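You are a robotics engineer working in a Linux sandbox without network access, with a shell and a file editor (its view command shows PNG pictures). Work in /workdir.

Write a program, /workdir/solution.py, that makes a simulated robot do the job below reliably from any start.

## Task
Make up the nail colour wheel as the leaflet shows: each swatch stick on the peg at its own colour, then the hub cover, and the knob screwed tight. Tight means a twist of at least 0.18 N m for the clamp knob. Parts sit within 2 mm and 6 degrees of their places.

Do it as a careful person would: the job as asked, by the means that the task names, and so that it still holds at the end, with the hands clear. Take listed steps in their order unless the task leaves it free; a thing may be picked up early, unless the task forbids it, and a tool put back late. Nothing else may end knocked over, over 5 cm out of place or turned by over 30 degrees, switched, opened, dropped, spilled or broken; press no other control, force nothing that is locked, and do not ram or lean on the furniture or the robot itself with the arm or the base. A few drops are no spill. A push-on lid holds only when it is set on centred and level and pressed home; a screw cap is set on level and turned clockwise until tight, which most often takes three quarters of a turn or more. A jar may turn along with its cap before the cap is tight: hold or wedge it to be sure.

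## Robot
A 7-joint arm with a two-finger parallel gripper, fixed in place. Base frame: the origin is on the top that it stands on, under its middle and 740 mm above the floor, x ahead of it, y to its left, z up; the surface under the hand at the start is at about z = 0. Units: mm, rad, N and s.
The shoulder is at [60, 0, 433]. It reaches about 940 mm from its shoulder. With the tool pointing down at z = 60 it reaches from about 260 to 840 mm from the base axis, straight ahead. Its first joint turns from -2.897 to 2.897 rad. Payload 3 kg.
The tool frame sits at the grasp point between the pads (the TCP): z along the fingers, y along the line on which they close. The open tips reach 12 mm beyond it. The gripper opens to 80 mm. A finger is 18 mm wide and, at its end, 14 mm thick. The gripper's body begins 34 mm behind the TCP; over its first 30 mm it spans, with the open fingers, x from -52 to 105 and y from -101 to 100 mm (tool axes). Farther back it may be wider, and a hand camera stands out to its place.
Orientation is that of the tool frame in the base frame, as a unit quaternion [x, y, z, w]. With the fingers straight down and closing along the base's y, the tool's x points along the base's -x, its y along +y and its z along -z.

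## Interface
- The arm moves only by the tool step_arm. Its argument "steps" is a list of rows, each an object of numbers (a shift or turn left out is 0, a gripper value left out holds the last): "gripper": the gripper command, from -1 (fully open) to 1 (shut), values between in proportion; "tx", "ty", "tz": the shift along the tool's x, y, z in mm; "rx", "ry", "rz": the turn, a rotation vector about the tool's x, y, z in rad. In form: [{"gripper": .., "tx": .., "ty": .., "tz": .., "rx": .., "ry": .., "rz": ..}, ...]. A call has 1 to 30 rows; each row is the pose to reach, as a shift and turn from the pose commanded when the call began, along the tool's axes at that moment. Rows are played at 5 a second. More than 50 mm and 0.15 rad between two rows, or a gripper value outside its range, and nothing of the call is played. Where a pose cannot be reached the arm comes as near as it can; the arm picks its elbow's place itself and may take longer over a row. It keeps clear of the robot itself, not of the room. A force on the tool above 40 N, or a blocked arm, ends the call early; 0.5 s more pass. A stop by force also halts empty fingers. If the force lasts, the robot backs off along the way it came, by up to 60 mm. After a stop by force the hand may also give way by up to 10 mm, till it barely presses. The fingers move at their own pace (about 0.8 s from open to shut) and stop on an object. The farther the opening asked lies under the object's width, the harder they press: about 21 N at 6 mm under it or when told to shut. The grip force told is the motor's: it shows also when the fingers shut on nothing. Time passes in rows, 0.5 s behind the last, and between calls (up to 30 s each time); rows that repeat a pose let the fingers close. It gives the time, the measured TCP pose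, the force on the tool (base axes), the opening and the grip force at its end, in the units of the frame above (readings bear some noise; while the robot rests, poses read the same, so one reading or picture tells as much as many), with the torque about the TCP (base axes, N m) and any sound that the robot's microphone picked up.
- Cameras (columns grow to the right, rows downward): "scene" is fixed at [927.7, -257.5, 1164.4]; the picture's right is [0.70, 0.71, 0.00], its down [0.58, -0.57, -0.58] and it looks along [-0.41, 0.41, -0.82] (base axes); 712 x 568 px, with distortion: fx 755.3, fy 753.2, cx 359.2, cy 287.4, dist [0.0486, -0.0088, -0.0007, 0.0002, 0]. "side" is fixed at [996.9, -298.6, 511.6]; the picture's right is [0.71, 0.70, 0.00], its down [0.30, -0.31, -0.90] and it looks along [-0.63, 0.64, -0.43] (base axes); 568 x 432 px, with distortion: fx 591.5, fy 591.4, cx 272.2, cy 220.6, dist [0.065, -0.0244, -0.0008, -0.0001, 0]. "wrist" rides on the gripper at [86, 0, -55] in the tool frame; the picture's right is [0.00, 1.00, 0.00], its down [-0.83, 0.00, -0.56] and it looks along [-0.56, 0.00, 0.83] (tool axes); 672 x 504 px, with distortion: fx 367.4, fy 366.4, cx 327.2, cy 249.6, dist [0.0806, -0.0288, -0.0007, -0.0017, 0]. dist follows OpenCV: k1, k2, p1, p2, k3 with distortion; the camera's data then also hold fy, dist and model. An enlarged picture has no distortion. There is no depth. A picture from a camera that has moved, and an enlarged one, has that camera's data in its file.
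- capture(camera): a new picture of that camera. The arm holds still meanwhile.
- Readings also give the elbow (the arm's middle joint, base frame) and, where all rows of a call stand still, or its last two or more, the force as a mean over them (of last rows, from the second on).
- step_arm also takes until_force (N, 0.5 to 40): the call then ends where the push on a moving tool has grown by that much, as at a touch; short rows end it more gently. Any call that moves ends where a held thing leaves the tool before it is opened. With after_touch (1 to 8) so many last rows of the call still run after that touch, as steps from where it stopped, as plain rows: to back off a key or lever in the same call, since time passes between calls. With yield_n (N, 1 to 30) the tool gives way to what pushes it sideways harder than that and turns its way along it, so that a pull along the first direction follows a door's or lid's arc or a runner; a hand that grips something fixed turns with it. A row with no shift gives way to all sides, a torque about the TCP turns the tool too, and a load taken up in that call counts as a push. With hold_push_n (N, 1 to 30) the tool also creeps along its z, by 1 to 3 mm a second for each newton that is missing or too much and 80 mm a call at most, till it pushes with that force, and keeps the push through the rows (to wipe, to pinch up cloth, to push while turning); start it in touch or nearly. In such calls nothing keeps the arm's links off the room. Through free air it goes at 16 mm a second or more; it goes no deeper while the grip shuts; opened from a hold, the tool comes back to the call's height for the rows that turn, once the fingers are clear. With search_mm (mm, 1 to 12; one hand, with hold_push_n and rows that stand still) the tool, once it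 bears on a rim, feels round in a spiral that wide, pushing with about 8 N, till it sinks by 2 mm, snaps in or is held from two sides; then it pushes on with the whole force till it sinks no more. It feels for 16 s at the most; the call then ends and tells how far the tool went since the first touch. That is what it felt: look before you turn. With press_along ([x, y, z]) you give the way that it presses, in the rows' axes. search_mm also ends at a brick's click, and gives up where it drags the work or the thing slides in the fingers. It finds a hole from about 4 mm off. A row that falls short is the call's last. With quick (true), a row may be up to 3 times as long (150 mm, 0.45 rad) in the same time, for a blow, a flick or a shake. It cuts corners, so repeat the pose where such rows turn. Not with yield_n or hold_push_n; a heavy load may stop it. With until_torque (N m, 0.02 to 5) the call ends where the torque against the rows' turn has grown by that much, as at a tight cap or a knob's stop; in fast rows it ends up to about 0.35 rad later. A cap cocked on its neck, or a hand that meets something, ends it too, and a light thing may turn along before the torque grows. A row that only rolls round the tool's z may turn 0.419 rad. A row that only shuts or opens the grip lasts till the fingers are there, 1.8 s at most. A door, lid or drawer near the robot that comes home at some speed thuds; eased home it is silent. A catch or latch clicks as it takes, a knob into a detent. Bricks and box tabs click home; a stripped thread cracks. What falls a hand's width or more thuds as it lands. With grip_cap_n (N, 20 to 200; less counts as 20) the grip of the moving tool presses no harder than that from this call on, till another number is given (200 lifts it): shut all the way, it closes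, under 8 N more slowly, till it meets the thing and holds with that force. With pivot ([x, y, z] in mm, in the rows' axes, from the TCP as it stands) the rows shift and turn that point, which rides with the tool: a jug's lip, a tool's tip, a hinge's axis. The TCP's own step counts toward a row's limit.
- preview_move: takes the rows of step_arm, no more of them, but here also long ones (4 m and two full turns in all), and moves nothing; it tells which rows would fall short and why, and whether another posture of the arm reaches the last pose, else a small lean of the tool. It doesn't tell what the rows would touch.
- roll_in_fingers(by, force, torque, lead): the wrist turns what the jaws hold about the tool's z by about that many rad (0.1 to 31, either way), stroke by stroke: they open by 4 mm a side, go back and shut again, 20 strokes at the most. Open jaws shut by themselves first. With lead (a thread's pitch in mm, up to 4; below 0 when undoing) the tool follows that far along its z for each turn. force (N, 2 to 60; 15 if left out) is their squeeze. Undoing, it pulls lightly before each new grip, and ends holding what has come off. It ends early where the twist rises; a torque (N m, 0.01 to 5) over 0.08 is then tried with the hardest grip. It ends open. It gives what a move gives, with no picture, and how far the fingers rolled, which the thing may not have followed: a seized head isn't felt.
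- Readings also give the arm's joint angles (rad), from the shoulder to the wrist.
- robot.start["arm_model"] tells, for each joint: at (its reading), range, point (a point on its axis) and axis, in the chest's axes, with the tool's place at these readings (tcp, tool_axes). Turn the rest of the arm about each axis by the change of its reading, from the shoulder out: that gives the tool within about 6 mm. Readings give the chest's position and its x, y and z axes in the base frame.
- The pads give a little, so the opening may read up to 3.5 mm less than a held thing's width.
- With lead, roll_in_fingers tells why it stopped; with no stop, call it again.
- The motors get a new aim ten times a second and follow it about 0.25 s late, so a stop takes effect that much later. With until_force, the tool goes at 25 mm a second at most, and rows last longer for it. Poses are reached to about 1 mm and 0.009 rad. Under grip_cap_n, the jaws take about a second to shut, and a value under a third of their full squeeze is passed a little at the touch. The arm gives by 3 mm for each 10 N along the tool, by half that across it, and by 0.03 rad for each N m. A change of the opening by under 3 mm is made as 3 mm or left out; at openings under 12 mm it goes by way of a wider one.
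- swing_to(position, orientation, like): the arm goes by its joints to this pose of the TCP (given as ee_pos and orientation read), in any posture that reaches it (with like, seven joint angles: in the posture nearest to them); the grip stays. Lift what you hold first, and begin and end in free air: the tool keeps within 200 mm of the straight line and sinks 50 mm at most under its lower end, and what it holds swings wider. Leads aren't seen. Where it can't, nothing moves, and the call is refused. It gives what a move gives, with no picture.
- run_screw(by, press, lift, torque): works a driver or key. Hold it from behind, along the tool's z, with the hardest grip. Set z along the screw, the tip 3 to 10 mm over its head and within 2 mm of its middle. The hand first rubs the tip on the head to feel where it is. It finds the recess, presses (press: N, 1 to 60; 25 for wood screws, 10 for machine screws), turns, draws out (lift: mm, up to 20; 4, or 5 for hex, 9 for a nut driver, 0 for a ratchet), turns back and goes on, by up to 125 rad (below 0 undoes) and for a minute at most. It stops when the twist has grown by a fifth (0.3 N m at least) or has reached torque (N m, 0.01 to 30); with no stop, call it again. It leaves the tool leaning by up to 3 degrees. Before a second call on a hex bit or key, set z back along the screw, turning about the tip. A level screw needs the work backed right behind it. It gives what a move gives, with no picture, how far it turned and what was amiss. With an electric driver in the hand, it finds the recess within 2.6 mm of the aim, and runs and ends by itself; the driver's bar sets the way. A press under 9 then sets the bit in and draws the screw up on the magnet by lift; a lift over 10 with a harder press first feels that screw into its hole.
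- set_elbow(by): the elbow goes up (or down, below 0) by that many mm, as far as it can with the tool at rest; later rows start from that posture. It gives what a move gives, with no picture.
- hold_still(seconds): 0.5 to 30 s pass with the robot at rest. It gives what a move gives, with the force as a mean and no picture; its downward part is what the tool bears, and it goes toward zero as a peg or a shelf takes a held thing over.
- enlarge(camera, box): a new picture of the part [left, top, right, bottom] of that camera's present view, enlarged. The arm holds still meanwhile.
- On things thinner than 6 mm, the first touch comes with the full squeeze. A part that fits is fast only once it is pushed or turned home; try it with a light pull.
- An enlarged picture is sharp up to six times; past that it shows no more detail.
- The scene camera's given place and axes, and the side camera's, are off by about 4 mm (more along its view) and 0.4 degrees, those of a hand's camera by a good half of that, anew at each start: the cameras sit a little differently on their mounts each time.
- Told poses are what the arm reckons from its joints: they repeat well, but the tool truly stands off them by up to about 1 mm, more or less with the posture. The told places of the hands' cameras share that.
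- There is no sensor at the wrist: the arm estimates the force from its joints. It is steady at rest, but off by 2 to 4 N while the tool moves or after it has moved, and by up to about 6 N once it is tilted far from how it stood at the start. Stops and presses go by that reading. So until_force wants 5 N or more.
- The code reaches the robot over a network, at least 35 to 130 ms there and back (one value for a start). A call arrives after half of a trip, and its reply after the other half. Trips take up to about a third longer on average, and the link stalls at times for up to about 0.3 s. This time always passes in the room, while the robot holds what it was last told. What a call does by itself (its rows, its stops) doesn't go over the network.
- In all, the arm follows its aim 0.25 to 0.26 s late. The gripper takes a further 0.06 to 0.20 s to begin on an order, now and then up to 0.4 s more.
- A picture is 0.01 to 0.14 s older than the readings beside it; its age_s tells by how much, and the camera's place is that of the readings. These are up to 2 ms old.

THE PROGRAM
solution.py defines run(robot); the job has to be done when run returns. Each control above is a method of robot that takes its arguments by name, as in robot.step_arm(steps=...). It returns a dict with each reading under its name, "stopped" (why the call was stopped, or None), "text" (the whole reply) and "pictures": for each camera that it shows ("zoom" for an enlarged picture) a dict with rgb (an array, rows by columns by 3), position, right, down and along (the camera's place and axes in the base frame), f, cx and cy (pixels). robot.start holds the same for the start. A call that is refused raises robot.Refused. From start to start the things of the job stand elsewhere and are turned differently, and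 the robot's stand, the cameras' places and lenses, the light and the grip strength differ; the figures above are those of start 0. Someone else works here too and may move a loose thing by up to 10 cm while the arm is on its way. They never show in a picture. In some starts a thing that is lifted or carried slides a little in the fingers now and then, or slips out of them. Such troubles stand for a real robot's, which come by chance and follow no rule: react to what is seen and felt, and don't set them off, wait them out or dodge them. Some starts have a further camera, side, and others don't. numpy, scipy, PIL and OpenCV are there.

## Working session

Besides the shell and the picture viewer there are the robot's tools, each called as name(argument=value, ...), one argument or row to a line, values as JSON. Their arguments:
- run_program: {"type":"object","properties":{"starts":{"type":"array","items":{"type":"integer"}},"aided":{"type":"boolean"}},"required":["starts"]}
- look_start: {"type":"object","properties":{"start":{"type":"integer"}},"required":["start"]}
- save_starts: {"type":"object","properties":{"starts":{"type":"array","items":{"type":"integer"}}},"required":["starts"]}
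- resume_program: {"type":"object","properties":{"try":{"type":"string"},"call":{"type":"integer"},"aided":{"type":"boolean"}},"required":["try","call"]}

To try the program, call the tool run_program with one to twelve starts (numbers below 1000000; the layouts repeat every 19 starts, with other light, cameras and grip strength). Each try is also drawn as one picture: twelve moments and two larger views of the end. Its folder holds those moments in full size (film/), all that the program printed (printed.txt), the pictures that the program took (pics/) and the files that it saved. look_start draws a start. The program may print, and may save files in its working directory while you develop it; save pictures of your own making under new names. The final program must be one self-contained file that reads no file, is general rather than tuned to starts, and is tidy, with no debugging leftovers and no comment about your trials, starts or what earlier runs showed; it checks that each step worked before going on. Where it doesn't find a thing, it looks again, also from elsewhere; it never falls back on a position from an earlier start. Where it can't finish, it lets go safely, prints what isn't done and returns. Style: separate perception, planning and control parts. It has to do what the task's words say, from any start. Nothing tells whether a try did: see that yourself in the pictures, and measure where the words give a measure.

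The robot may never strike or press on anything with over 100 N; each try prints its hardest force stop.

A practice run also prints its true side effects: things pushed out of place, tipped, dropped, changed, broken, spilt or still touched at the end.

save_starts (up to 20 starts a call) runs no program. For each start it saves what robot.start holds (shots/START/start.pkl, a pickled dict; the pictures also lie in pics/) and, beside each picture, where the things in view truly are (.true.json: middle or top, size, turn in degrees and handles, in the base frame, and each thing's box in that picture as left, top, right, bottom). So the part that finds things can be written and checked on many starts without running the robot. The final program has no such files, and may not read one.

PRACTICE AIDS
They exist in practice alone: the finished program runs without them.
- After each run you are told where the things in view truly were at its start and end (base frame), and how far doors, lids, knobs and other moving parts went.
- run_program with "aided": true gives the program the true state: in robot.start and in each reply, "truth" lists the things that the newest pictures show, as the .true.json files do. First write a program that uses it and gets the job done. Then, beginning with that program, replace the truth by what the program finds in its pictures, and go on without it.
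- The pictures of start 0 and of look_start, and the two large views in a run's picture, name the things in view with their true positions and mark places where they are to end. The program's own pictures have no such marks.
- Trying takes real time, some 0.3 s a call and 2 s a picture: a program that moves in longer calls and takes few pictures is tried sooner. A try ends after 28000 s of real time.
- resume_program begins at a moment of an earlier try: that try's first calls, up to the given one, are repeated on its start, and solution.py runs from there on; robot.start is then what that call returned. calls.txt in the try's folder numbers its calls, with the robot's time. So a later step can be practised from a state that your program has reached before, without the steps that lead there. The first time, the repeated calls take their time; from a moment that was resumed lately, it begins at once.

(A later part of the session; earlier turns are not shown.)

```bash
cd /workdir && ls && wc -l src/*.py && cat src/p0_head.py
```

```text
__pycache__
dev
k.png
pics
runs
shots
solution.py
src
src_033
src_v1
src_v2
start0
  196 src/p0_head.py
  635 src/p1_see.py
  246 src/p2_plan.py
  134 src/p3_control.py
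  364 src/p4_job.py
 1575 total
"""Makes up the nail colour wheel: twelve swatch sticks, the hub cover, the clamp knob.

The file has four parts: the product's and the hand's dimensions, perception, planning and
control. Lengths are in mm, angles in rad. A thing's pose is a 4 x 4 matrix in the base frame.
"""
from copy import copy
from dataclasses import dataclass, field, replace
from itertools import chain, islice, product

import cv2
import numpy as np
from scipy.ndimage import gaussian_filter1d
from scipy.optimize import least_squares
from scipy.spatial.transform import Rotation

# ======================================================================================
# Dimensions
# ======================================================================================

# The colours in the leaflet's order, which runs clockwise round the wheel, with their
# brightness (red, green, blue) as a share of the white plastic's.
COLOURS = {
    "red": (0.82, 0.14, 0.18), "orange": (1.03, 0.50, 0.14), "yellow": (1.03, 0.92, 0.15),
    "green": (0.22, 0.66, 0.32), "teal": (0.15, 0.72, 0.75), "blue": (0.15, 0.27, 0.88),
    "purple": (0.45, 0.22, 0.72), "pink": (0.98, 0.58, 0.75), "brown": (0.42, 0.24, 0.17),
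    "black": (0.16, 0.17, 0.17), "grey": (0.54, 0.57, 0.62), "white": (1.0, 1.0, 1.0),
}
SECTOR = 2 * np.pi / len(COLOURS)

# Wheel: origin under its middle, x through the red sector.
WHEEL_RADIUS = 83.0
FLOOR_Z, SEAT_Z, TAB_TOP, PEG_TOP, POST_TOP = 9.0, 21.7, 27.5, 29.2, 60.5
HUB_RADIUS, RIM_INNER, RIM_OUTER, PEG_CIRCLE, POST_RADIUS = 41.0, 74.0, 80.0, 31.0, 4.0
DIVIDER_HALF_ANGLE = 0.0258
BEVEL = 0.3

# Stick: origin in the middle of the hole on the upper face, x towards the nail.
BAR_END, BAR_HALF_WIDTH, BAR_THICKNESS, HOLE_RADIUS = -5.75, 4.96, 4.0, 2.35
NAIL_ROOT, NAIL_TIP = 51.7, 83.0
NAIL_MIDDLE, NAIL_AXES = np.array([60.9, 0.0, -2.7]), np.array([22.6, 8.73, 5.6])

# Cover and knob: origin in the middle of the top.
COVER_HEIGHT, COVER_RADIUS, BOSS_HEIGHT, BOSS_RADIUS, BORE_RADIUS = 20.8, 40.1, 13.5, 14.0, 4.4
KNOB_HEIGHT, KNOB_RADIUS, KNOB_GRIP_HEIGHT, COLLAR_RADIUS = 19.7, 15.9, 13.2, 10.5
THREAD_PITCH, THREAD_TRAVEL, TIGHT_TORQUE = 1.25, 7.0, 0.18

# Parts boards. A stick lies on two rails, which leave this stretch of it free.
BOARD_TOP, RAIL_TOP, BETWEEN_RAILS = 20.0, 31.0, (5.0, 47.5)

# Hand, in the tool frame.
FULL_OPENING, TIP, PAD, PALM, FINGER_HALF_WIDTH, FINGER_THICKNESS = 80.0, 12.0, 6.0, -34.0, 9.0, 14.0
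CAMERA_PLACE, CAMERA_AXIS = np.array([86.0, 0.0, -55.0]), np.array([-0.56, 0.0, 0.83])
HAND_SURFACE = np.array([*product((-20.0, 20.0), np.linspace(-101.0, 101.0, 21), (-36.0, -50.0, -65.0, -80.0)),
                         *product((-54.0, -30.0), (-15.0, 0.0, 15.0), (-40.0, -60.0, -80.0)),
                         *((x, y, z) for x, z in ((73.0, -60.0), (84.0, -52.0), (94.0, -44.0), (106.0, -62.0))
                           for y in (-15.0, 0.0, 15.0))])

# Arm, and the plate that it is bolted to, in the base frame.
SHOULDER = np.array([60.0, 0.0, 433.0])
UPPER_ARM, FOREARM, FOREARM_CRANK = 326.6, 392.8, 0.212
WRIST_BEHIND, WRIST_ASIDE, WRIST_MIDDLE, MOST_BEND = 207.0, 88.0, -0.785, 0.576
LEAST_TWIST, MOST_TWIST = -1.95, 3.5
PLATE_LOW, PLATE_HIGH = np.array([-195.0, -130.0, 66.0]), np.array([150.0, 218.0, 100.0])


# ======================================================================================
# Geometry
# ======================================================================================

def frame(position=(0.0, 0.0, 0.0), turn=(0.0, 0.0, 0.0)):
    """The pose with this position and rotation vector."""
    pose = np.eye(4)
    pose[:3, :3] = cv2.Rodrigues(np.array(turn, float))[0]
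    pose[:3, 3] = position
    return pose


def level(position, yaw=0.0):
    return frame(position, (0.0, 0.0, yaw))


def raised(pose, by):
    return frame((0, 0, by)) @ pose


def at_height(pose, z):
    return raised(pose, z - pose[2, 3])


def apply(pose, points):
    return np.asarray(points, float) @ pose[:3, :3].T + pose[:3, 3]


def inverse(pose):
    return np.linalg.inv(pose)


def heading(pose):
    return float(np.arctan2(pose[1, 0], pose[0, 0]))


def tilt(pose):
    return float(np.arccos(np.clip(pose[2, 2], -1.0, 1.0)))


def wrap(angle):
    return (angle + np.pi) % (2 * np.pi) - np.pi


def unit(angle):
    angle = np.asarray(angle, float)
    return np.stack([np.cos(angle), np.sin(angle), np.zeros_like(angle)], -1)


def apart(a, b):
    """The distance of two points as seen from above."""
    return float(np.hypot(a[0] - b[0], a[1] - b[1]))


def difference(a, b):
    """The shift and the rotation vector that lead from one pose to another, in the first's axes."""
    change = inverse(a) @ b
    return np.r_[change[:3, 3], Rotation.from_matrix(change[:3, :3]).as_rotvec()]


def close(a, b, distance, angle):
    change = difference(a, b)
    return np.linalg.norm(change[:3]) <= distance and np.linalg.norm(change[3:]) <= angle


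def crossing(eye, points, z):
    """Where the lines of sight to some points pass a height."""
    share = (z - points[..., 2:]) / np.maximum(eye[2] - points[..., 2:], 1.0)
    return points + (eye - points) * np.clip(share, 0.0, 1.0)


def off_plate(points):
    """The shortest way from the arm's plate to each of the points."""
    return points - np.clip(points, PLATE_LOW, PLATE_HIGH)


def behind_plate(eye, points):
    return np.any([~off_plate(crossing(eye, points, z))[..., :2].any(-1) for z in (PLATE_LOW[2], PLATE_HIGH[2])], 0)


def corners(low, high):
    return np.array(list(product(*zip(low, high))), float)


def cylinder(radius, low, high):
    ring = radius * unit(np.linspace(0, 2 * np.pi, 24, endpoint=False))
    return np.vstack([ring + [0, 0, low], ring + [0, 0, high]])


def hand_pose(position, yaw, lean=0.0, roll=0.0):
    """The tool pointing down with its camera looking along `yaw`; `lean` lowers the camera."""
    return level(position, yaw) @ frame(turn=(roll, 0, 0)) @ frame(turn=(0, np.pi - lean, 0))


def tipped(held, angle):
    """A pose in the tool frame, turned about the line between the pads' middles."""
    return frame((0, 0, PAD)) @ frame(turn=(0, angle, 0)) @ frame((0, 0, -PAD)) @ held


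def fingers(opening):
    """The corners of the two fingers in the tool frame."""
    gap = opening / 2
    tip = corners((-FINGER_HALF_WIDTH, gap, -6.0), (FINGER_HALF_WIDTH, gap + FINGER_THICKNESS, TIP))
    root = corners((-11.0, gap, PALM), (11.0, gap + 30.0, PALM))
    return [np.vstack([tip, root]) * [1, side, 1] for side in (-1, 1)]


def solids(name, pose):
    """A part as convex solids, given by their corners."""
    if name == "cover":
        pieces = [cylinder(COVER_RADIUS, -COVER_HEIGHT, -BOSS_HEIGHT), cylinder(BOSS_RADIUS, -BOSS_HEIGHT, 0.0)]
    elif name == "knob":
        pieces = [cylinder(KNOB_RADIUS, -KNOB_HEIGHT, 0.0)]
    else:
        pieces = [corners((BAR_END, -BAR_HALF_WIDTH, -BAR_THICKNESS), (NAIL_ROOT, BAR_HALF_WIDTH, 0.0)),
                  corners((NAIL_ROOT, -NAIL_AXES[1], -BAR_THICKNESS), (NAIL_TIP, NAIL_AXES[1], 2.0))]
    return [apply(pose, piece) for piece in pieces]


def post_solid(wheel):
    return apply(wheel, cylinder(POST_RADIUS, SEAT_Z, POST_TOP))


def seat(wheel, name):
    """The pose in which a part is to end."""
    if name in COLOURS:
        turn = -SECTOR * list(COLOURS).index(name)
        return wheel @ level(PEG_CIRCLE * unit(turn) + [0, 0, SEAT_Z + BAR_THICKNESS], turn)
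    return wheel @ frame((0, 0, SEAT_Z + BAR_THICKNESS + COVER_HEIGHT + KNOB_HEIGHT * (name == "knob")))
```

```bash
cd /workdir && cat src/p2_plan.py
```

```text
# ======================================================================================
# Planning
# ======================================================================================

SURVEY_HEIGHT, CARRY_HEIGHT, LOWEST_CROSSING, APPROACH, SMALL_TURN = 285.0, 100.0, 70.0, 60.0, 0.4
NEAREST_WRIST, EASY_WRIST, FARTHEST_WRIST = 219.0, 248.0, 712.0
GRIP_ALONG, GRIP_ABOVE, MOST_LEAN, SLANTS = 29.0, 4.0, 0.46, np.radians(np.arange(-40, 41, 5))
LONG_STROKE, SHORT_STROKE, KNOB_SQUEEZE = 4.2, 1.2, 26.0


def azimuth(position):
    return float(np.arctan2(position[1] - SHOULDER[1], position[0] - SHOULDER[0]))


def hand_yaw(pose):
    """The heading in which the hand's camera looks."""
    return heading(pose @ frame(turn=(0, np.pi, 0)))


def twist(pose, near=-WRIST_MIDDLE):
    """The hand's yaw against the arm's plane: about what the last joint turns back from zero."""
    return near + wrap(hand_yaw(pose) - azimuth(pose[:3, 3]) - near)


def interpolate(start, last_joint, goals, stride):
    """Rows along straight lines. A large turn goes the way that keeps the last joint in its range."""
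    poses, twisted = [], twist(start, -last_joint)
    for goal in goals:
        turn = wrap(hand_yaw(goal) - hand_yaw(start))
        twisted += turn - wrap(azimuth(goal[:3, 3]) - azimuth(start[:3, 3]))
        if abs(turn) > SMALL_TURN:
            turn, twisted = turn + twist(goal) - twisted, twist(goal)
        shift = goal[:3, 3] - start[:3, 3]
        rest = difference(start, level((0, 0, 0), -turn) @ goal)[3:]
        count = int(max(np.linalg.norm(shift) / stride, (abs(turn) + np.linalg.norm(rest)) / 0.135)) + 1
        for share in np.arange(1, count + 1) / count:
            pose = level((0, 0, 0), share * turn) @ start @ frame(turn=share * rest)
            pose[:3, 3] = start[:3, 3] + share * shift
            poses.append(pose)
        start = goal
    return poses


def looking_at(target, yaw, distance, lean=0.0):
    """The tool pose from which the camera has the target in the middle of its picture."""
    turned = hand_pose((0, 0, 0), yaw, lean)
    return frame(target - apply(turned, CAMERA_PLACE + distance * CAMERA_AXIS)) @ turned


def wrist_offset(pose):
    """Where the wrist is from the shoulder with the tool at this pose: across the tool and along it."""
    offset = apply(pose, (0, 0, -WRIST_BEHIND)) - SHOULDER
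    return np.linalg.norm(offset @ pose[:3, :2]) - WRIST_ASIDE, offset @ pose[:3, 2]


def wrist_distance(pose):
    return float(np.hypot(*wrist_offset(pose)))


def wrist_bend(pose):
    """How far the hand is bent back against the forearm, with the elbow up."""
    distance = wrist_distance(pose)
    inner = np.arccos(np.clip((FOREARM ** 2 + distance ** 2 - UPPER_ARM ** 2) / (2 * FOREARM * distance), -1.0, 1.0))
    return float(inner + FOREARM_CRANK - np.arctan2(*wrist_offset(pose)))


def within_reach(pose, least=EASY_WRIST):
    """The pose, shifted along its radius so that the wrist has room."""
    outward = unit(azimuth(pose[:3, 3]))
    shifted = (frame(side * shift * outward) @ pose for shift in np.arange(0.0, 600.0, 4.0) for side in (1, -1))
    return next((other for other in shifted if least <= wrist_distance(other) <= FARTHEST_WRIST), pose)


def aloft(pose, height=CARRY_HEIGHT):
    """The nearest pose in which the hand is above all things on the table."""
    return within_reach(at_height(pose, max(pose[2, 3], height)), NEAREST_WRIST)


def turning_place(wheel):
    """Where, over the wheel or next to it, the hand has room to turn at any height."""
    return within_reach(hand_pose((*wheel[:2, 3], SHOULDER[2] - WRIST_BEHIND), 0.0), EASY_WRIST - 6.0)[:2, 3]


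def moved_over(place, pose, twisted):
    """The upright hand over a place, as high as a pose with this twist, and with its yaw as far as the
    last joint's range allows."""
    twisted += azimuth(pose[:3, 3]) - azimuth(place)
    return hand_pose((*place, pose[2, 3]), azimuth(place) + np.clip(twisted, LEAST_TWIST, MOST_TWIST))


def lookouts(position):
    """High poses from which the hand's camera sees the table all round."""
    yaws = np.clip(azimuth(position) + 0.7 * np.array([0, 1, 2, 1, 0, -1, -2, -3]), -1.6, 2.0)
    return [hand_pose(SHOULDER * [1, 1, 0] + 420.0 * unit(yaw) + [0, 0, 380.0], yaw, -0.3) for yaw in yaws]


def sweep(position, count):
    """Evenly spread yaws, in an order that the last joint can follow at this position."""
    return azimuth(position) - WRIST_MIDDLE + (np.arange(count) - (count - 1) / 2) * 2 * np.pi / count


def backed(pose, by):
    """The tool pose drawn back along the fingers."""
    return pose @ frame((0, 0, -by))


def grip_width(name):
    return 2 * {"cover": BOSS_RADIUS, "knob": KNOB_RADIUS}.get(name, BAR_HALF_WIDTH)


def plain_grasp(name, part):
    """The tool pose that holds a part square: a stick by its bar, the camera towards the hole."""
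    return part @ hand_pose({"cover": (0, 0, -0.3), "knob": (0, 0, -2.5)}.get(name, (GRIP_ALONG, 0, GRIP_ABOVE)), 0.0)


def opening_for(name, part, grasp):
    """The opening with which the fingers go down round a part."""
    along, across, _ = np.abs(part[:3, :3].T @ grasp[:3, 1]) if name in COLOURS else (0.0, 1.0, 0.0)
    return (grip_width(name) + 10.0 + 2 * FINGER_HALF_WIDTH * along) / across


def tip_clearance(name, part, grasp):
    """How far the open fingers stay above the rails, the board or the cover's disc."""
    gap = opening_for(name, part, grasp) / 2
    tips = list(product(np.linspace(-FINGER_HALF_WIDTH, FINGER_HALF_WIDTH, 4),
                        (-gap - FINGER_THICKNESS, -gap, gap, gap + FINGER_THICKNESS), TIP - np.arange(0.0, 13.0, 3.0)))
    x, _, z = apply(inverse(part) @ grasp, tips).T
    if name in COLOURS:
        free = (x > BETWEEN_RAILS[0]) & (x < BETWEEN_RAILS[1])
        return np.min(z + BAR_THICKNESS + (RAIL_TOP - BOARD_TOP) * free)
    return z.min() + (BOSS_HEIGHT if name == "cover" else KNOB_HEIGHT)


def bite(part, grasp):
    """How far below a part's top the shut fingers reach."""
    return -apply(inverse(part) @ grasp, [(side * FINGER_HALF_WIDTH, 0, TIP) for side in (-1, 1)])[:, 2].min()


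def in_sight(name, part, hand):
    """Whether the arm's plate leaves enough of a part to be seen from this tool pose."""
    marks = [(0.0, 0.0, 0.0), (70.0, 0.0, 0.0)] if name in COLOURS else cylinder(BOSS_RADIUS, -BOSS_HEIGHT, 0.0)
    return not behind_plate(apply(hand, CAMERA_PLACE), apply(part, marks)).any()


def has_room(pose):
    """Whether the hand stays above the rails and clear of the arm's plate."""
    points = apply(pose, HAND_SURFACE)
    return points[:, 2].min() > RAIL_TOP + 2.0 and np.linalg.norm(off_plate(points), axis=1).min() > 3.5


def suits_seat(name, wheel, lean):
    """Whether the arm can bring a part to its seat with the hand at this lean."""
    goal = placing(name, wheel, square_hold(name, lean))
    return (has_room(goal) and wrist_bend(goal) < MOST_BEND
            and wrist_distance(raised(goal, 20.0)) > NEAREST_WRIST and wrist_distance(goal) < FARTHEST_WRIST)


def needs_new_grasp(name, wheel, lean):
    """Whether a part held at this lean has to be laid down and taken at another."""
    return abs(lean) > MOST_LEAN or (not suits_seat(name, wheel, lean) and any(
        suits_seat(name, wheel, other) for other in SLANTS[np.abs(SLANTS) < MOST_LEAN]))


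def slants(name, part, wheel):
    """Turns of the hand away from the plain grasp as (skew, roll, lean), the most harmless first.
    A stick rights itself against a skew as the fingers close; a roll or a lean stays."""
    if name in COLOURS:
        skews = {skew: 9 * abs(skew) + 10 * skew ** 2 for skew in SLANTS}
    else:
        skews = {azimuth(part[:3, 3]) - heading(part) + twisted: 0.2 * abs(twisted)
                 for twisted in np.linspace(LEAST_TWIST + 0.1, MOST_TWIST - 0.1, 21)}
    rolls = [0.0] if name == "cover" else SLANTS[np.abs(SLANTS) < 0.36]
    leans = {lean: 22 * abs(lean) + 6 * sum(needs_new_grasp(name, wheel, lean + give) for give in (-0.05, 0, 0.05))
             for lean in SLANTS}
    return sorted(product(skews, rolls, leans), key=lambda turn: skews[turn[0]] + 14 * abs(turn[1]) + leans[turn[2]])


def way_in(grasp):
    """The poses that lead to a grasp: along the fingers at first, and at last straight down."""
    return backed(grasp, APPROACH), raised(backed(grasp, 25.0), 12.0), raised(grasp, 18.0)


def grasps(name, part, wheel):
    """Tool poses that take a part, and on the way to which the camera sees it, the plainest first."""
    for (skew, roll, lean), along in product(slants(name, part, wheel), (0.0, -4.0, 4.0) if name in COLOURS else (0.0,)):
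        grasp = plain_grasp(name, part) @ frame((-along, 0, PAD), (0, 0, -skew)) @ frame(turn=(roll, 0, 0)) \
            @ frame(turn=(0, -lean, 0)) @ frame((0, 0, -PAD))
        grasp = raised(grasp, max(0.0, 1.1 - tip_clearance(name, part, grasp)))
        if (bite(part, grasp) > (6.0 if name in COLOURS else 9.0)
                and NEAREST_WRIST + 5.0 < wrist_distance(grasp) < FARTHEST_WRIST
                and all(map(has_room, (grasp, *way_in(grasp)))) and in_sight(name, part, backed(grasp, APPROACH))):
            yield grasp


def lean_of(held):
    """By how much the hand must lower its camera to hold a part level."""
    return float(np.arctan2(-held[0, 2], -held[2, 2]))


def square_hold(name, lean):
    """How a part lies in the tool frame when it is held plainly, but for a lean."""
    return tipped(inverse(plain_grasp(name, np.eye(4))), lean)


def held_pose(name, part, hand):
    """How a part lies in the tool frame once the flat pads have closed on it and set it square."""
    x, _, z = apply(inverse(hand) @ plain_grasp(name, part), (0, 0, PAD))
    return frame((x, 0, z - PAD)) @ square_hold(name, lean_of(inverse(hand) @ part))


def setting_down(name, place, held, yaw):
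    """The tool pose that brings a held part to a place. A round part goes there with the hand at `yaw`."""
    if name not in COLOURS:
        place = level(place[:3, 3], yaw - hand_yaw(inverse(held)))
    return place @ inverse(held)


def placing(name, wheel, held):
    """The tool pose that puts a held part into its seat, or the knob on the end of its thread."""
    return setting_down(name, raised(seat(wheel, name), THREAD_TRAVEL * (name == "knob")), held, azimuth(wheel[:3, 3]))


def hovers(name, held):
    """The heights over its seat at which a held part is measured. A lowered camera has to see past the post."""
    return 70.0, 45.0 if name == "cover" else 22.0 + 50.0 * max(lean_of(held), 0.0)


def resting_place(name, homes, seated):
    """Of the places from which such parts were taken and which are free, the handiest."""
    free = [pose for owner, pose in homes.items() if SHAPES[owner] is SHAPES[name] and owner in (name, *seated)]
    return min(free, key=lambda pose: abs(apart(pose[:3, 3], SHOULDER) - 480.0))


def lifting(grasp):
    """The way out from a grasp. Next to the arm's plate it leads away from that before it leads up."""
    clear, away = backed(grasp, 20.0), off_plate(grasp[:3, 3]) * [1, 1, 0]
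    distance = max(np.linalg.norm(away), 1.0)
    return clear, frame(45.0 * away / distance) @ clear if distance < 70.0 else backed(grasp, 55.0)


def winding_grasp(wheel, gap):
    """The tool pose round the knob on its post, with the wrist wound back for a stroke."""
    place = seat(wheel, "knob")[:3, 3] + [0, 0, gap]
    return plain_grasp("knob", level(place, azimuth(place) - WRIST_MIDDLE + LONG_STROKE / 2))
```

```bash
cd /workdir && cat src/p3_control.py
```

```text
# ======================================================================================
# Control
# ======================================================================================

class Trouble(Exception):
    """A step did not work."""


class Arm:
    """Moves the tool through poses, and takes pictures with the hand's camera."""

    ROWS_PER_CALL = 20

    def __init__(self, robot):
        self.robot = robot
        self.reading = robot.start
        self.aim = self.pose
        self.mount = np.eye(4)

    @property
    def pose(self):
        return frame(self.reading["ee_pos"], Rotation.from_quat(self.reading["orientation"]).as_rotvec())

    @property
    def opening(self):
        return self.reading["width"]

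    @property
    def torque(self):
        return self.reading["ft_torque"][2]

    @property
    def twist(self):
        return twist(self.aim, -self.reading["joint angles"][6])

    @property
    def flipped(self):
        """Whether the upper arm has rolled over, which costs the hand some of its reach."""
        return abs(self.reading["joint angles"][2]) > np.pi / 2

    def rows(self, poses, opening=None):
        """The rows for these poses. Past half a turn, the rotation vector goes on growing."""
        grip = {} if opening is None else {"gripper": 1 - 2 * float(opening) / FULL_OPENING}
        rows, before = [], np.zeros(3)
        for pose in poses:
            shift, turn = np.split(difference(self.aim, pose), 2)
            if np.linalg.norm(turn - before) > np.pi:
                turn = turn * (1 - 2 * np.pi / np.linalg.norm(turn))
            rows.append(dict(zip(("tx", "ty", "tz", "rx", "ry", "rz"), np.r_[shift, turn].tolist()), **grip))
            before = turn
        return rows

    def path(self, goals, stride):
        return interpolate(self.aim, self.reading["joint angles"][6], goals, stride)

    def note(self, reading, aim):
        """Keeps track of the commanded pose, from which rows count. Tells whether the tool is at `aim`."""
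        self.reading = reading
        error = difference(aim, self.pose)
        arrived = not reading["stopped"] and close(aim, self.pose, 2.5, 0.03)
        shift_gain = 0.2 if arrived else 1.0
        turn_gain = 0.1 if np.linalg.norm(error[3:]) < 0.012 else 1.0
        self.aim = aim @ frame(shift_gain * error[:3], turn_gain * error[3:])
        return arrived

    def reaches(self, *goals):
        """Whether the arm can go through these poses. Of a long way, the beginning is checked more coarsely."""
        poses = self.path(goals, 60.0)
        poses = poses[:-15:len(poses) // 15 + 1] + poses[-15:]
        try:
            return "every row is in reach" in self.robot.preview_move(steps=self.rows(poses))["text"]
        except self.robot.Refused:
            return False

    def move(self, *goals, opening=None, stride=40.0, **guards):
        """Goes through the poses in straight lines. Tells whether nothing stopped the tool."""
        poses = self.path(goals, stride)
        for first in range(0, max(len(poses) - 1, 1), self.ROWS_PER_CALL):
            part = poses[first:first + self.ROWS_PER_CALL + 1]
            self.note(self.robot.step_arm(steps=self.rows(part + part[-1:], opening), **guards), part[-1])
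            if self.reading["stopped"] or not close(part[-1], self.pose, 15.0, 0.12):
                return False
        return True

    def go(self, *goals, **options):
        """A move that has to arrive."""
        for way in (goals, goals[-1:], goals[-1:]):
            if not self.move(*way, **options):
                break
            if close(goals[-1], self.pose, 2.5, 0.03):
                return
        raise Trouble("the arm did not get there: " + (self.reading["stopped"] or "out of reach"))

    def grip(self, opening, **options):
        """Opens or shuts the fingers. A stop by force halts them, so they are then told again."""
        for _ in range(3):
            self.note(self.robot.step_arm(steps=self.rows([self.aim] * 2, opening), **options), self.aim)
            if not self.reading["stopped"]:
                return

    def holds(self, width):
        return abs(self.opening + 1.0 - width) < 2.5

    def roll(self, by, rate, pitch=0.0, **guards):
        """Turns the tool clockwise about its axis, `rate` rad a row, following a thread of this pitch."""
        count = int(abs(by) / rate) + 1
        poses = [self.aim @ frame((0, 0, pitch * turn / (2 * np.pi)), (0, 0, turn))
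                 for turn in by * np.arange(1, count + 1) / count]
        return self.note(self.robot.step_arm(steps=self.rows(poses + poses[-1:]), **guards), poses[-1])

    def bear_down(self, push):
        self.note(self.robot.step_arm(steps=self.rows([self.aim] * 4), hold_push_n=push), self.aim)

    def feel(self, push, width):
        """Presses straight down and feels round in a spiral until the held part sinks."""
        down = (-self.aim[2, :3]).tolist()
        self.note(self.robot.step_arm(steps=self.rows([self.aim] * 5), hold_push_n=push, search_mm=width,
                                      press_along=down), self.aim)

    def raise_elbow(self):
        self.note(self.robot.set_elbow(by=400.0), self.aim)

    def unflip(self):
        """Swings the arm into the posture in which its shoulder faces the tool."""
        posture = [azimuth(self.aim[:3, 3]), 0.0, 0.0, 2.4, 0.0, 0.8, -twist(self.aim)]
        self.note(self.robot.swing_to(position=self.reading["ee_pos"], orientation=self.reading["orientation"],
                                      like=posture), self.aim)

    def look(self):
        """A picture of the hand's camera, with the fingers masked out."""
        view = View(self.robot.capture(camera="wrist")["pictures"]["wrist"], self.mount)
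        return view.without([apply(self.pose, finger) for finger in fingers(self.opening)], 0.3)
```

```bash
cd /workdir && cat src/p4_job.py
```

```text
class Job:
    """The steps of the job, and what is known of the things on the table."""

    ATTEMPTS = 7
    ROUNDS = 3
    STROKES = 22

    def __init__(self, robot):
        self.robot = robot
        self.arm = Arm(robot)
        self.wheel = None
        self.open_space = None
        self.surveys = 0
        self.parts = {}
        self.homes = {}
        self.held = None
        self.seated = []
        self.twists = []
        self.tight = False

    # ---- the job as a whole

    def attempt(self, label, step, attempts):
        """Tries a step until it works, telling it how often it has failed. Tells whether it worked."""
        for failures in range(attempts):
            try:
                step(failures)
                return True
            except (Trouble, self.robot.Refused) as trouble:
                print(f"{label}: {trouble}")
        return False

    def make_up(self):
        """Does the steps in their order, as far as each of them works."""
        if not self.attempt("wheel", lambda _: self.prepare(), self.ROUNDS):
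            return
        for _ in range(self.ROUNDS):
            for name in self.missing(COLOURS):
                self.assemble(name)
            self.attempt("sticks", lambda _: self.inspect(), self.ROUNDS)
            if not self.missing(COLOURS):
                break
        if not self.missing(COLOURS) and self.assemble("cover") and self.assemble("knob"):
            self.tight = self.attempt("tightening", self.tighten, self.ATTEMPTS)

    def missing(self, names):
        return [name for name in names if name not in self.seated]

    def assemble(self, name):
        """Takes a part and puts it on the wheel. If that keeps failing, the part is let go."""
        def step(failures):
            if self.still_holds(name) and (failures % 2 == 0 or self.holds_awkwardly(name)):
                self.lay_down(name)
            if not self.still_holds(name):
                self.take(name, failures)
            self.put_on(name)

        if not self.attempt(name, step, self.ATTEMPTS) and self.still_holds(name):
            self.attempt(name, lambda failures: self.let_go(name) if failures else self.lay_down(name), 2)
        return name in self.seated

    def withdraw(self):
        """Takes the open hand clear of everything."""
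        self.arm.grip(self.arm.opening + 8.0 if self.arm.opening < FULL_OPENING - 8.0 else FULL_OPENING)
        self.arm.move(aloft(self.arm.aim, 1.5 * CARRY_HEIGHT))

    # ---- getting about

    def route(self, goal):
        """The way to a pose, in one or two legs: up, across and down. The hand makes its large turns and
        climbs in the open space over the wheel."""
        first, last = aloft(self.arm.aim), aloft(goal)
        low = min(first[2, 3], last[2, 3]) < SURVEY_HEIGHT - 20
        turn = twist(last) + azimuth(last[:3, 3]) - self.arm.twist - azimuth(first[:3, 3])
        if low and (abs(turn) > SMALL_TURN or abs(first[2, 3] - last[2, 3]) > 80):
            return [[first, moved_over(self.open_space, first, self.arm.twist)],
                    [moved_over(self.open_space, last, twist(last)), last, goal]]
        return [[first, last, goal]]

    def follow(self, legs, **options):
        for number, leg in enumerate(legs):
            if number:
                self.arm.raise_elbow()
            self.arm.go(*leg, **options)

    def travel(self, goal, **options):
        """Goes to a pose. If the arm's posture bars the way, it sets out anew from the open space."""
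        try:
            self.follow(self.route(goal), **options)
        except Trouble:
            if self.arm.reading["stopped"] or self.arm.pose[2, 3] < LOWEST_CROSSING:
                raise
            self.arm.go(moved_over(self.open_space, aloft(self.arm.aim), self.arm.twist))
            self.arm.raise_elbow()
            self.follow(self.route(goal), **options)

    def limber_up(self, goal):
        """Brings the hand over the open space, turned for a goal, with the arm in its usual posture."""
        if self.arm.flipped:
            self.travel(hand_pose((*self.open_space, SHOULDER[2]), azimuth(self.open_space) - WRIST_MIDDLE))
            self.arm.unflip()
        self.travel(moved_over(self.open_space, at_height(goal, CARRY_HEIGHT), twist(goal)))
        self.arm.raise_elbow()

    # ---- looking

    def prepare(self):
        self.locate_wheel()
        self.calibrate()
        self.survey()

    def locate_wheel(self):
        """Spots the wheel with any camera, and makes sure of it from a safe height."""
        pictures = self.robot.start["pictures"]
        self.arm.go(at_height(self.arm.pose, max(SURVEY_HEIGHT, self.arm.pose[2, 3])))
        for lookout in lookouts(self.arm.pose[:3, 3]):
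            spots = [spot for picture in pictures.values() for spot in spot_wheel(View(picture))]
            for _, place in sorted(spots, key=lambda spot: -spot[0])[:2]:
                self.arm.move(within_reach(looking_at(place[:3, 3], hand_yaw(self.arm.aim), 450.0, -0.3)))
                for likeness, wheel in spot_wheel(self.arm.look(), place[:2, 3], 150.0, 2.0):
                    if likeness > 0.68:
                        self.wheel, self.open_space = wheel, turning_place(wheel)
                        return
            self.arm.move(lookout)
            pictures = {camera: self.robot.capture(camera=camera)["pictures"][camera] for camera in pictures}
        raise Trouble("it was not found")

    def calibrate(self):
        """Looks at the wheel from four sides, to learn its pose and how the hand's camera sits."""
        sights = []
        for yaw in np.tile(sweep(self.wheel[:3, 3], 4), 3):
            self.travel(within_reach(looking_at(self.wheel[:3, 3] + 10 * unit(yaw) + [0, 0, 15], yaw, 190.0),
                                     NEAREST_WRIST))
            view = self.arm.look()
            fit = fit_empty_wheel(view, self.wheel)
            if fit.rating > 0.65:
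                self.wheel = fit.pose
                sights = sights[-3:] + [(view.told, fit.pose)]
                mount, wheel, misfit = calibrate(sights)
                if len(sights) == 4 and misfit < 0.8:
                    self.arm.mount, self.wheel = mount, wheel
                    return
        raise Trouble("it was not seen well enough to measure it")

    def survey(self):
        """Looks all round for the parts that are not yet on the wheel, each time from other places."""
        names = self.missing(SHAPES)
        centre, sightings = np.r_[self.open_space, 0.0], []
        count, outward = ((6, 30.0), (5, 130.0), (6, -70.0))[self.surveys % 3]
        self.surveys += 1
        for yaw in sweep(centre, count)[::-1]:
            self.travel(within_reach(hand_pose(centre + [0, 0, SURVEY_HEIGHT] + outward * unit(yaw), yaw, 0.08)))
            view = self.arm.look()
            sightings += sight_parts(view, {SHAPES[name] for name in names}, view.eye + 220 * unit(yaw), 270.0)
        self.parts.update(name_parts([(doubt, name, pose) for doubt, name, pose in sightings
                                      if name in names and not in_a_seat(pose, self.wheel, self.seated)], self.parts))

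    def see_wheel(self, view):
        """Measures the wheel anew. If it is not in this view, it is sought from farther off."""
        wheel = track_wheel(view, self.wheel, self.seated)
        if wheel is not None:
            self.wheel = wheel
            return
        for yaw, distance in zip(hand_yaw(self.arm.aim) + np.array([0.0, 2.1, 4.2]), (260.0, 300.0, 230.0)):
            self.travel(within_reach(looking_at(self.wheel[:3, 3], yaw, distance)))
            wheel = find_wheel(self.arm.look(), self.wheel, self.seated)
            if wheel is not None:
                self.wheel = wheel
                break
        raise Trouble("the wheel was not seen where it had been")

    def see_loose(self, name):
        """Measures the part below the hand. One that has been handled or moved may lie askew, which
        takes a second view."""
        views = [self.arm.look()]
        part = None if name in self.homes else identify(views[0], name, self.parts)
        if part is not None:
            return part
        aside = [self.arm.aim @ frame((0, side, -20.0)) for side in (45.0, -45.0, 0.0)]
        self.arm.go(next((pose for pose in aside if has_room(pose) and self.arm.reaches(pose)), self.arm.aim))
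        views = [view.without([post_solid(self.wheel)]) for view in (*views, self.arm.look())]
        fit = identify_askew(views, name, apply(self.parts[name], SHAPES[name].middle), 70.0)
        if fit is None:
            del self.parts[name]
            raise Trouble("it was not where it had been")
        return fit.pose

    def see_held(self, name):
        """Measures the part in the fingers and the wheel in one picture."""
        view = self.arm.look()
        fit = fit_held(view.without([post_solid(self.wheel)]), name, self.arm.pose, self.held)
        if fit.quality < 0.6:
            raise Trouble("it was not made out in the fingers")
        self.held = inverse(self.arm.pose) @ fit.pose
        self.see_wheel(view.without(solids(name, fit.pose)))

    def inspect(self):
        """Looks at the wheel from two sides, and strikes off the sticks that are not in their seats."""
        views = []
        for yaw in sweep(self.wheel[:3, 3], 2):
            self.travel(within_reach(looking_at(self.wheel[:3, 3] + [0, 0, 20], yaw, 200.0), NEAREST_WRIST),
                        opening=FULL_OPENING)
            views.append(self.arm.look().without([post_solid(self.wheel)]))
            self.see_wheel(views[-1])
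        self.seated = [name for name in self.seated if fit_seated(views, name, self.wheel).quality > 0.65]

    # ---- taking

    def choose_grasp(self, name, failures):
        """The plainest grasp that the arm can get to and away from. After failures, the first few are put last."""
        options = grasps(name, self.parts[name], self.wheel)
        tried = list(islice(options, 4 * failures))
        for grasp in chain(islice(options, 120), tried):
            way_there, (clear, away) = sum(self.route(backed(grasp, APPROACH)), []), lifting(grasp)
            if self.arm.reaches(*way_there, *way_in(grasp), raised(grasp, -2.0), clear, away, aloft(away)):
                return grasp
        del self.parts[name]
        raise Trouble("it is out of reach")

    def take(self, name, failures):
        if name not in self.parts:
            self.survey()
            if name not in self.parts:
                raise Trouble("it was not found")
        self.limber_up(next(grasps(name, self.parts[name], self.wheel), self.arm.aim))
        self.travel(backed(self.choose_grasp(name, failures), APPROACH), opening=grip_width(name) + 14.0)
        part = self.parts[name] = self.see_loose(name)
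        self.homes.setdefault(name, part)
        grasp = self.choose_grasp(name, failures)
        opening, way = opening_for(name, part, grasp), way_in(grasp)
        if not close(way[0], self.arm.aim, 80.0, 0.4):
            self.travel(way[0])
        self.arm.go(*way, opening=opening)
        self.arm.move(grasp, stride=4.0, until_force=8.0)
        if not close(grasp, self.arm.pose, 5.5, 0.05):
            self.arm.move(*way[::-1], stride=20.0)
            raise Trouble("the fingers met something beside it")
        self.arm.grip(0.0)
        if not self.arm.holds(grip_width(name)):
            self.arm.grip(opening)
            self.arm.move(*way[::-1], stride=20.0)
            raise Trouble("the fingers did not close on it")
        self.held = held_pose(name, part, self.arm.pose)
        clear, away = lifting(self.arm.aim)
        self.arm.go(clear, stride=10.0)
        self.arm.go(away)

    def still_holds(self, name):
        """Whether the part is in the fingers. If it has slipped out, it is to be sought below them."""
        if self.held is not None and self.arm.opening < grip_width(name) - 5.0:
            lost = self.arm.pose @ self.held
            self.parts[name], self.held = level((*lost[:2, 3], RAIL_TOP + BAR_THICKNESS), heading(lost)), None
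        return self.held is not None

    def holds_awkwardly(self, name):
        return needs_new_grasp(name, self.wheel, lean_of(self.held))

    # ---- setting down

    def release(self, name):
        self.arm.grip(grip_width(name) + 4.5)
        self.parts[name], self.held = self.arm.pose @ self.held, None
        self.arm.go(backed(self.arm.aim, 16.0), stride=8.0)
        self.arm.go(aloft(self.arm.aim))

    def let_go(self, name):
        """Sets the held part down on whatever is below it."""
        self.arm.move(at_height(self.arm.aim, TIP), stride=5.0, until_force=6.0)
        self.release(name)

    def lay_down(self, name):
        """Puts the held part back on a board, from where it can be taken afresh."""
        place = resting_place(name, self.homes, self.seated)
        goal = setting_down(name, place, self.held, hand_yaw(next(grasps(name, place, self.wheel), self.arm.aim)))
        clear, away = lifting(goal)
        self.travel(away)
        self.arm.go(clear)
        self.arm.move(raised(goal, -1.0), stride=3.0, until_force=6.0)
        self.release(name)

    def lower(self, name):
        """Lowers the held part into its seat, feeling round for the peg or post if it catches."""
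        def shortfall():
            return self.arm.pose[2, 3] - goal[2, 3]

        goal = placing(name, self.wheel, self.held)
        self.arm.go(raised(goal, {"cover": 38.0, "knob": 12.0}.get(name, 10.0)))
        self.arm.move(raised(goal, 0.3), stride=4.0 if name == "cover" else 2.0, until_force=6.0)
        if shortfall() > 1.5:
            self.arm.feel(6.0, 3.0)
        if shortfall() > (5.0 if name == "knob" else 1.5):
            self.arm.go(raised(self.arm.aim, 12.0), stride=6.0)
            raise Trouble("it did not go down into its seat")

    def put_on(self, name):
        """Measures the held part against the wheel from two heights, seats it and checks it."""
        for above in hovers(name, self.held):
            if self.holds_awkwardly(name):
                raise Trouble("it has to be laid down and taken at another slant")
            self.travel(within_reach(raised(placing(name, self.wheel, self.held), above), NEAREST_WRIST))
            self.see_held(name)
        self.lower(name)
        self.release(name)
        view = self.arm.look()
        self.see_wheel(view.without(solids(name, self.parts[name])))
        if not sits_right(view, name, self.wheel):
            raise Trouble("it does not sit right")
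        self.seated.append(name)

    # ---- tightening

    def see_knob(self):
        """Measures the wheel, and tells how far the knob still stands above its seat."""
        view = self.arm.look()
        self.see_wheel(view.without(solids("knob", self.parts["knob"])))
        gap = knob_gap(view, self.wheel)
        if gap is None:
            raise Trouble("the knob was not made out on its post")
        self.parts["knob"] = raised(seat(self.wheel, "knob"), gap)
        return gap

    def stroke(self, running, push):
        """Turns the knob and lets go; tells the twist that it bore. A running knob gets a long stroke.
        Else the stroke is short and bears down, so that the wheel cannot turn along; it is limited by
        the pads' slip, since a stop by torque backs the hand off and would loosen the knob."""
        self.arm.grip(0.0, grip_cap_n=KNOB_SQUEEZE)
        gripped = self.arm.holds(grip_width("knob"))
        if gripped and running:
            self.arm.roll(LONG_STROKE, 0.3, THREAD_PITCH, until_torque=0.3)
        elif gripped:
            self.arm.bear_down(push)
            self.arm.roll(SHORT_STROKE, 0.3, hold_push_n=push)
        loaded = self.arm.torque
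        self.arm.grip(grip_width("knob") + 14.0)
        if not gripped:
            raise Trouble("the fingers did not close on the knob")
        return loaded - self.arm.torque

    def tighten(self, failures):
        """Screws the knob down until it has borne more than the twist asked for over three strokes.
        After a failure, such as the wheel's turning along, it bears down harder."""
        self.travel(aloft(winding_grasp(self.wheel, 0.0)), opening=grip_width("knob") + 14.0)
        gap, running = self.see_knob(), not self.twists
        for _ in range(self.STROKES):
            if gap < 1.0 and len(self.twists) == 3 and np.mean(self.twists) > 1.2 * TIGHT_TORQUE:
                print(f"the knob bore a twist of {np.mean(self.twists):.2f} N m")
                return
            self.arm.go(winding_grasp(self.wheel, gap))
            running = running and gap > 0.0
            borne = self.stroke(running, min(8.0 + 4.0 * failures, 16.0))
            self.twists = [*self.twists[-2:], borne] if not running and gap < 1.0 else []
            self.arm.roll(self.arm.twist + WRIST_MIDDLE - LONG_STROKE / 2, 0.4)
            before, gap = gap, self.see_knob()
            running = before - gap > 0.4 or (gap > 1.0 and not running)
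        raise Trouble("the knob did not get tight")


def run(robot):
    job = Job(robot)
    job.make_up()
    job.attempt("withdrawing", lambda _: job.withdraw(), 2)
    undone = [f"putting on the {name}{' stick' * (name in COLOURS)}" for name in job.missing(SHAPES)]
    undone += [] if job.tight else ["tightening the knob"]
    print("not done: " + ", ".join(undone) if undone else "the wheel is made up")
```

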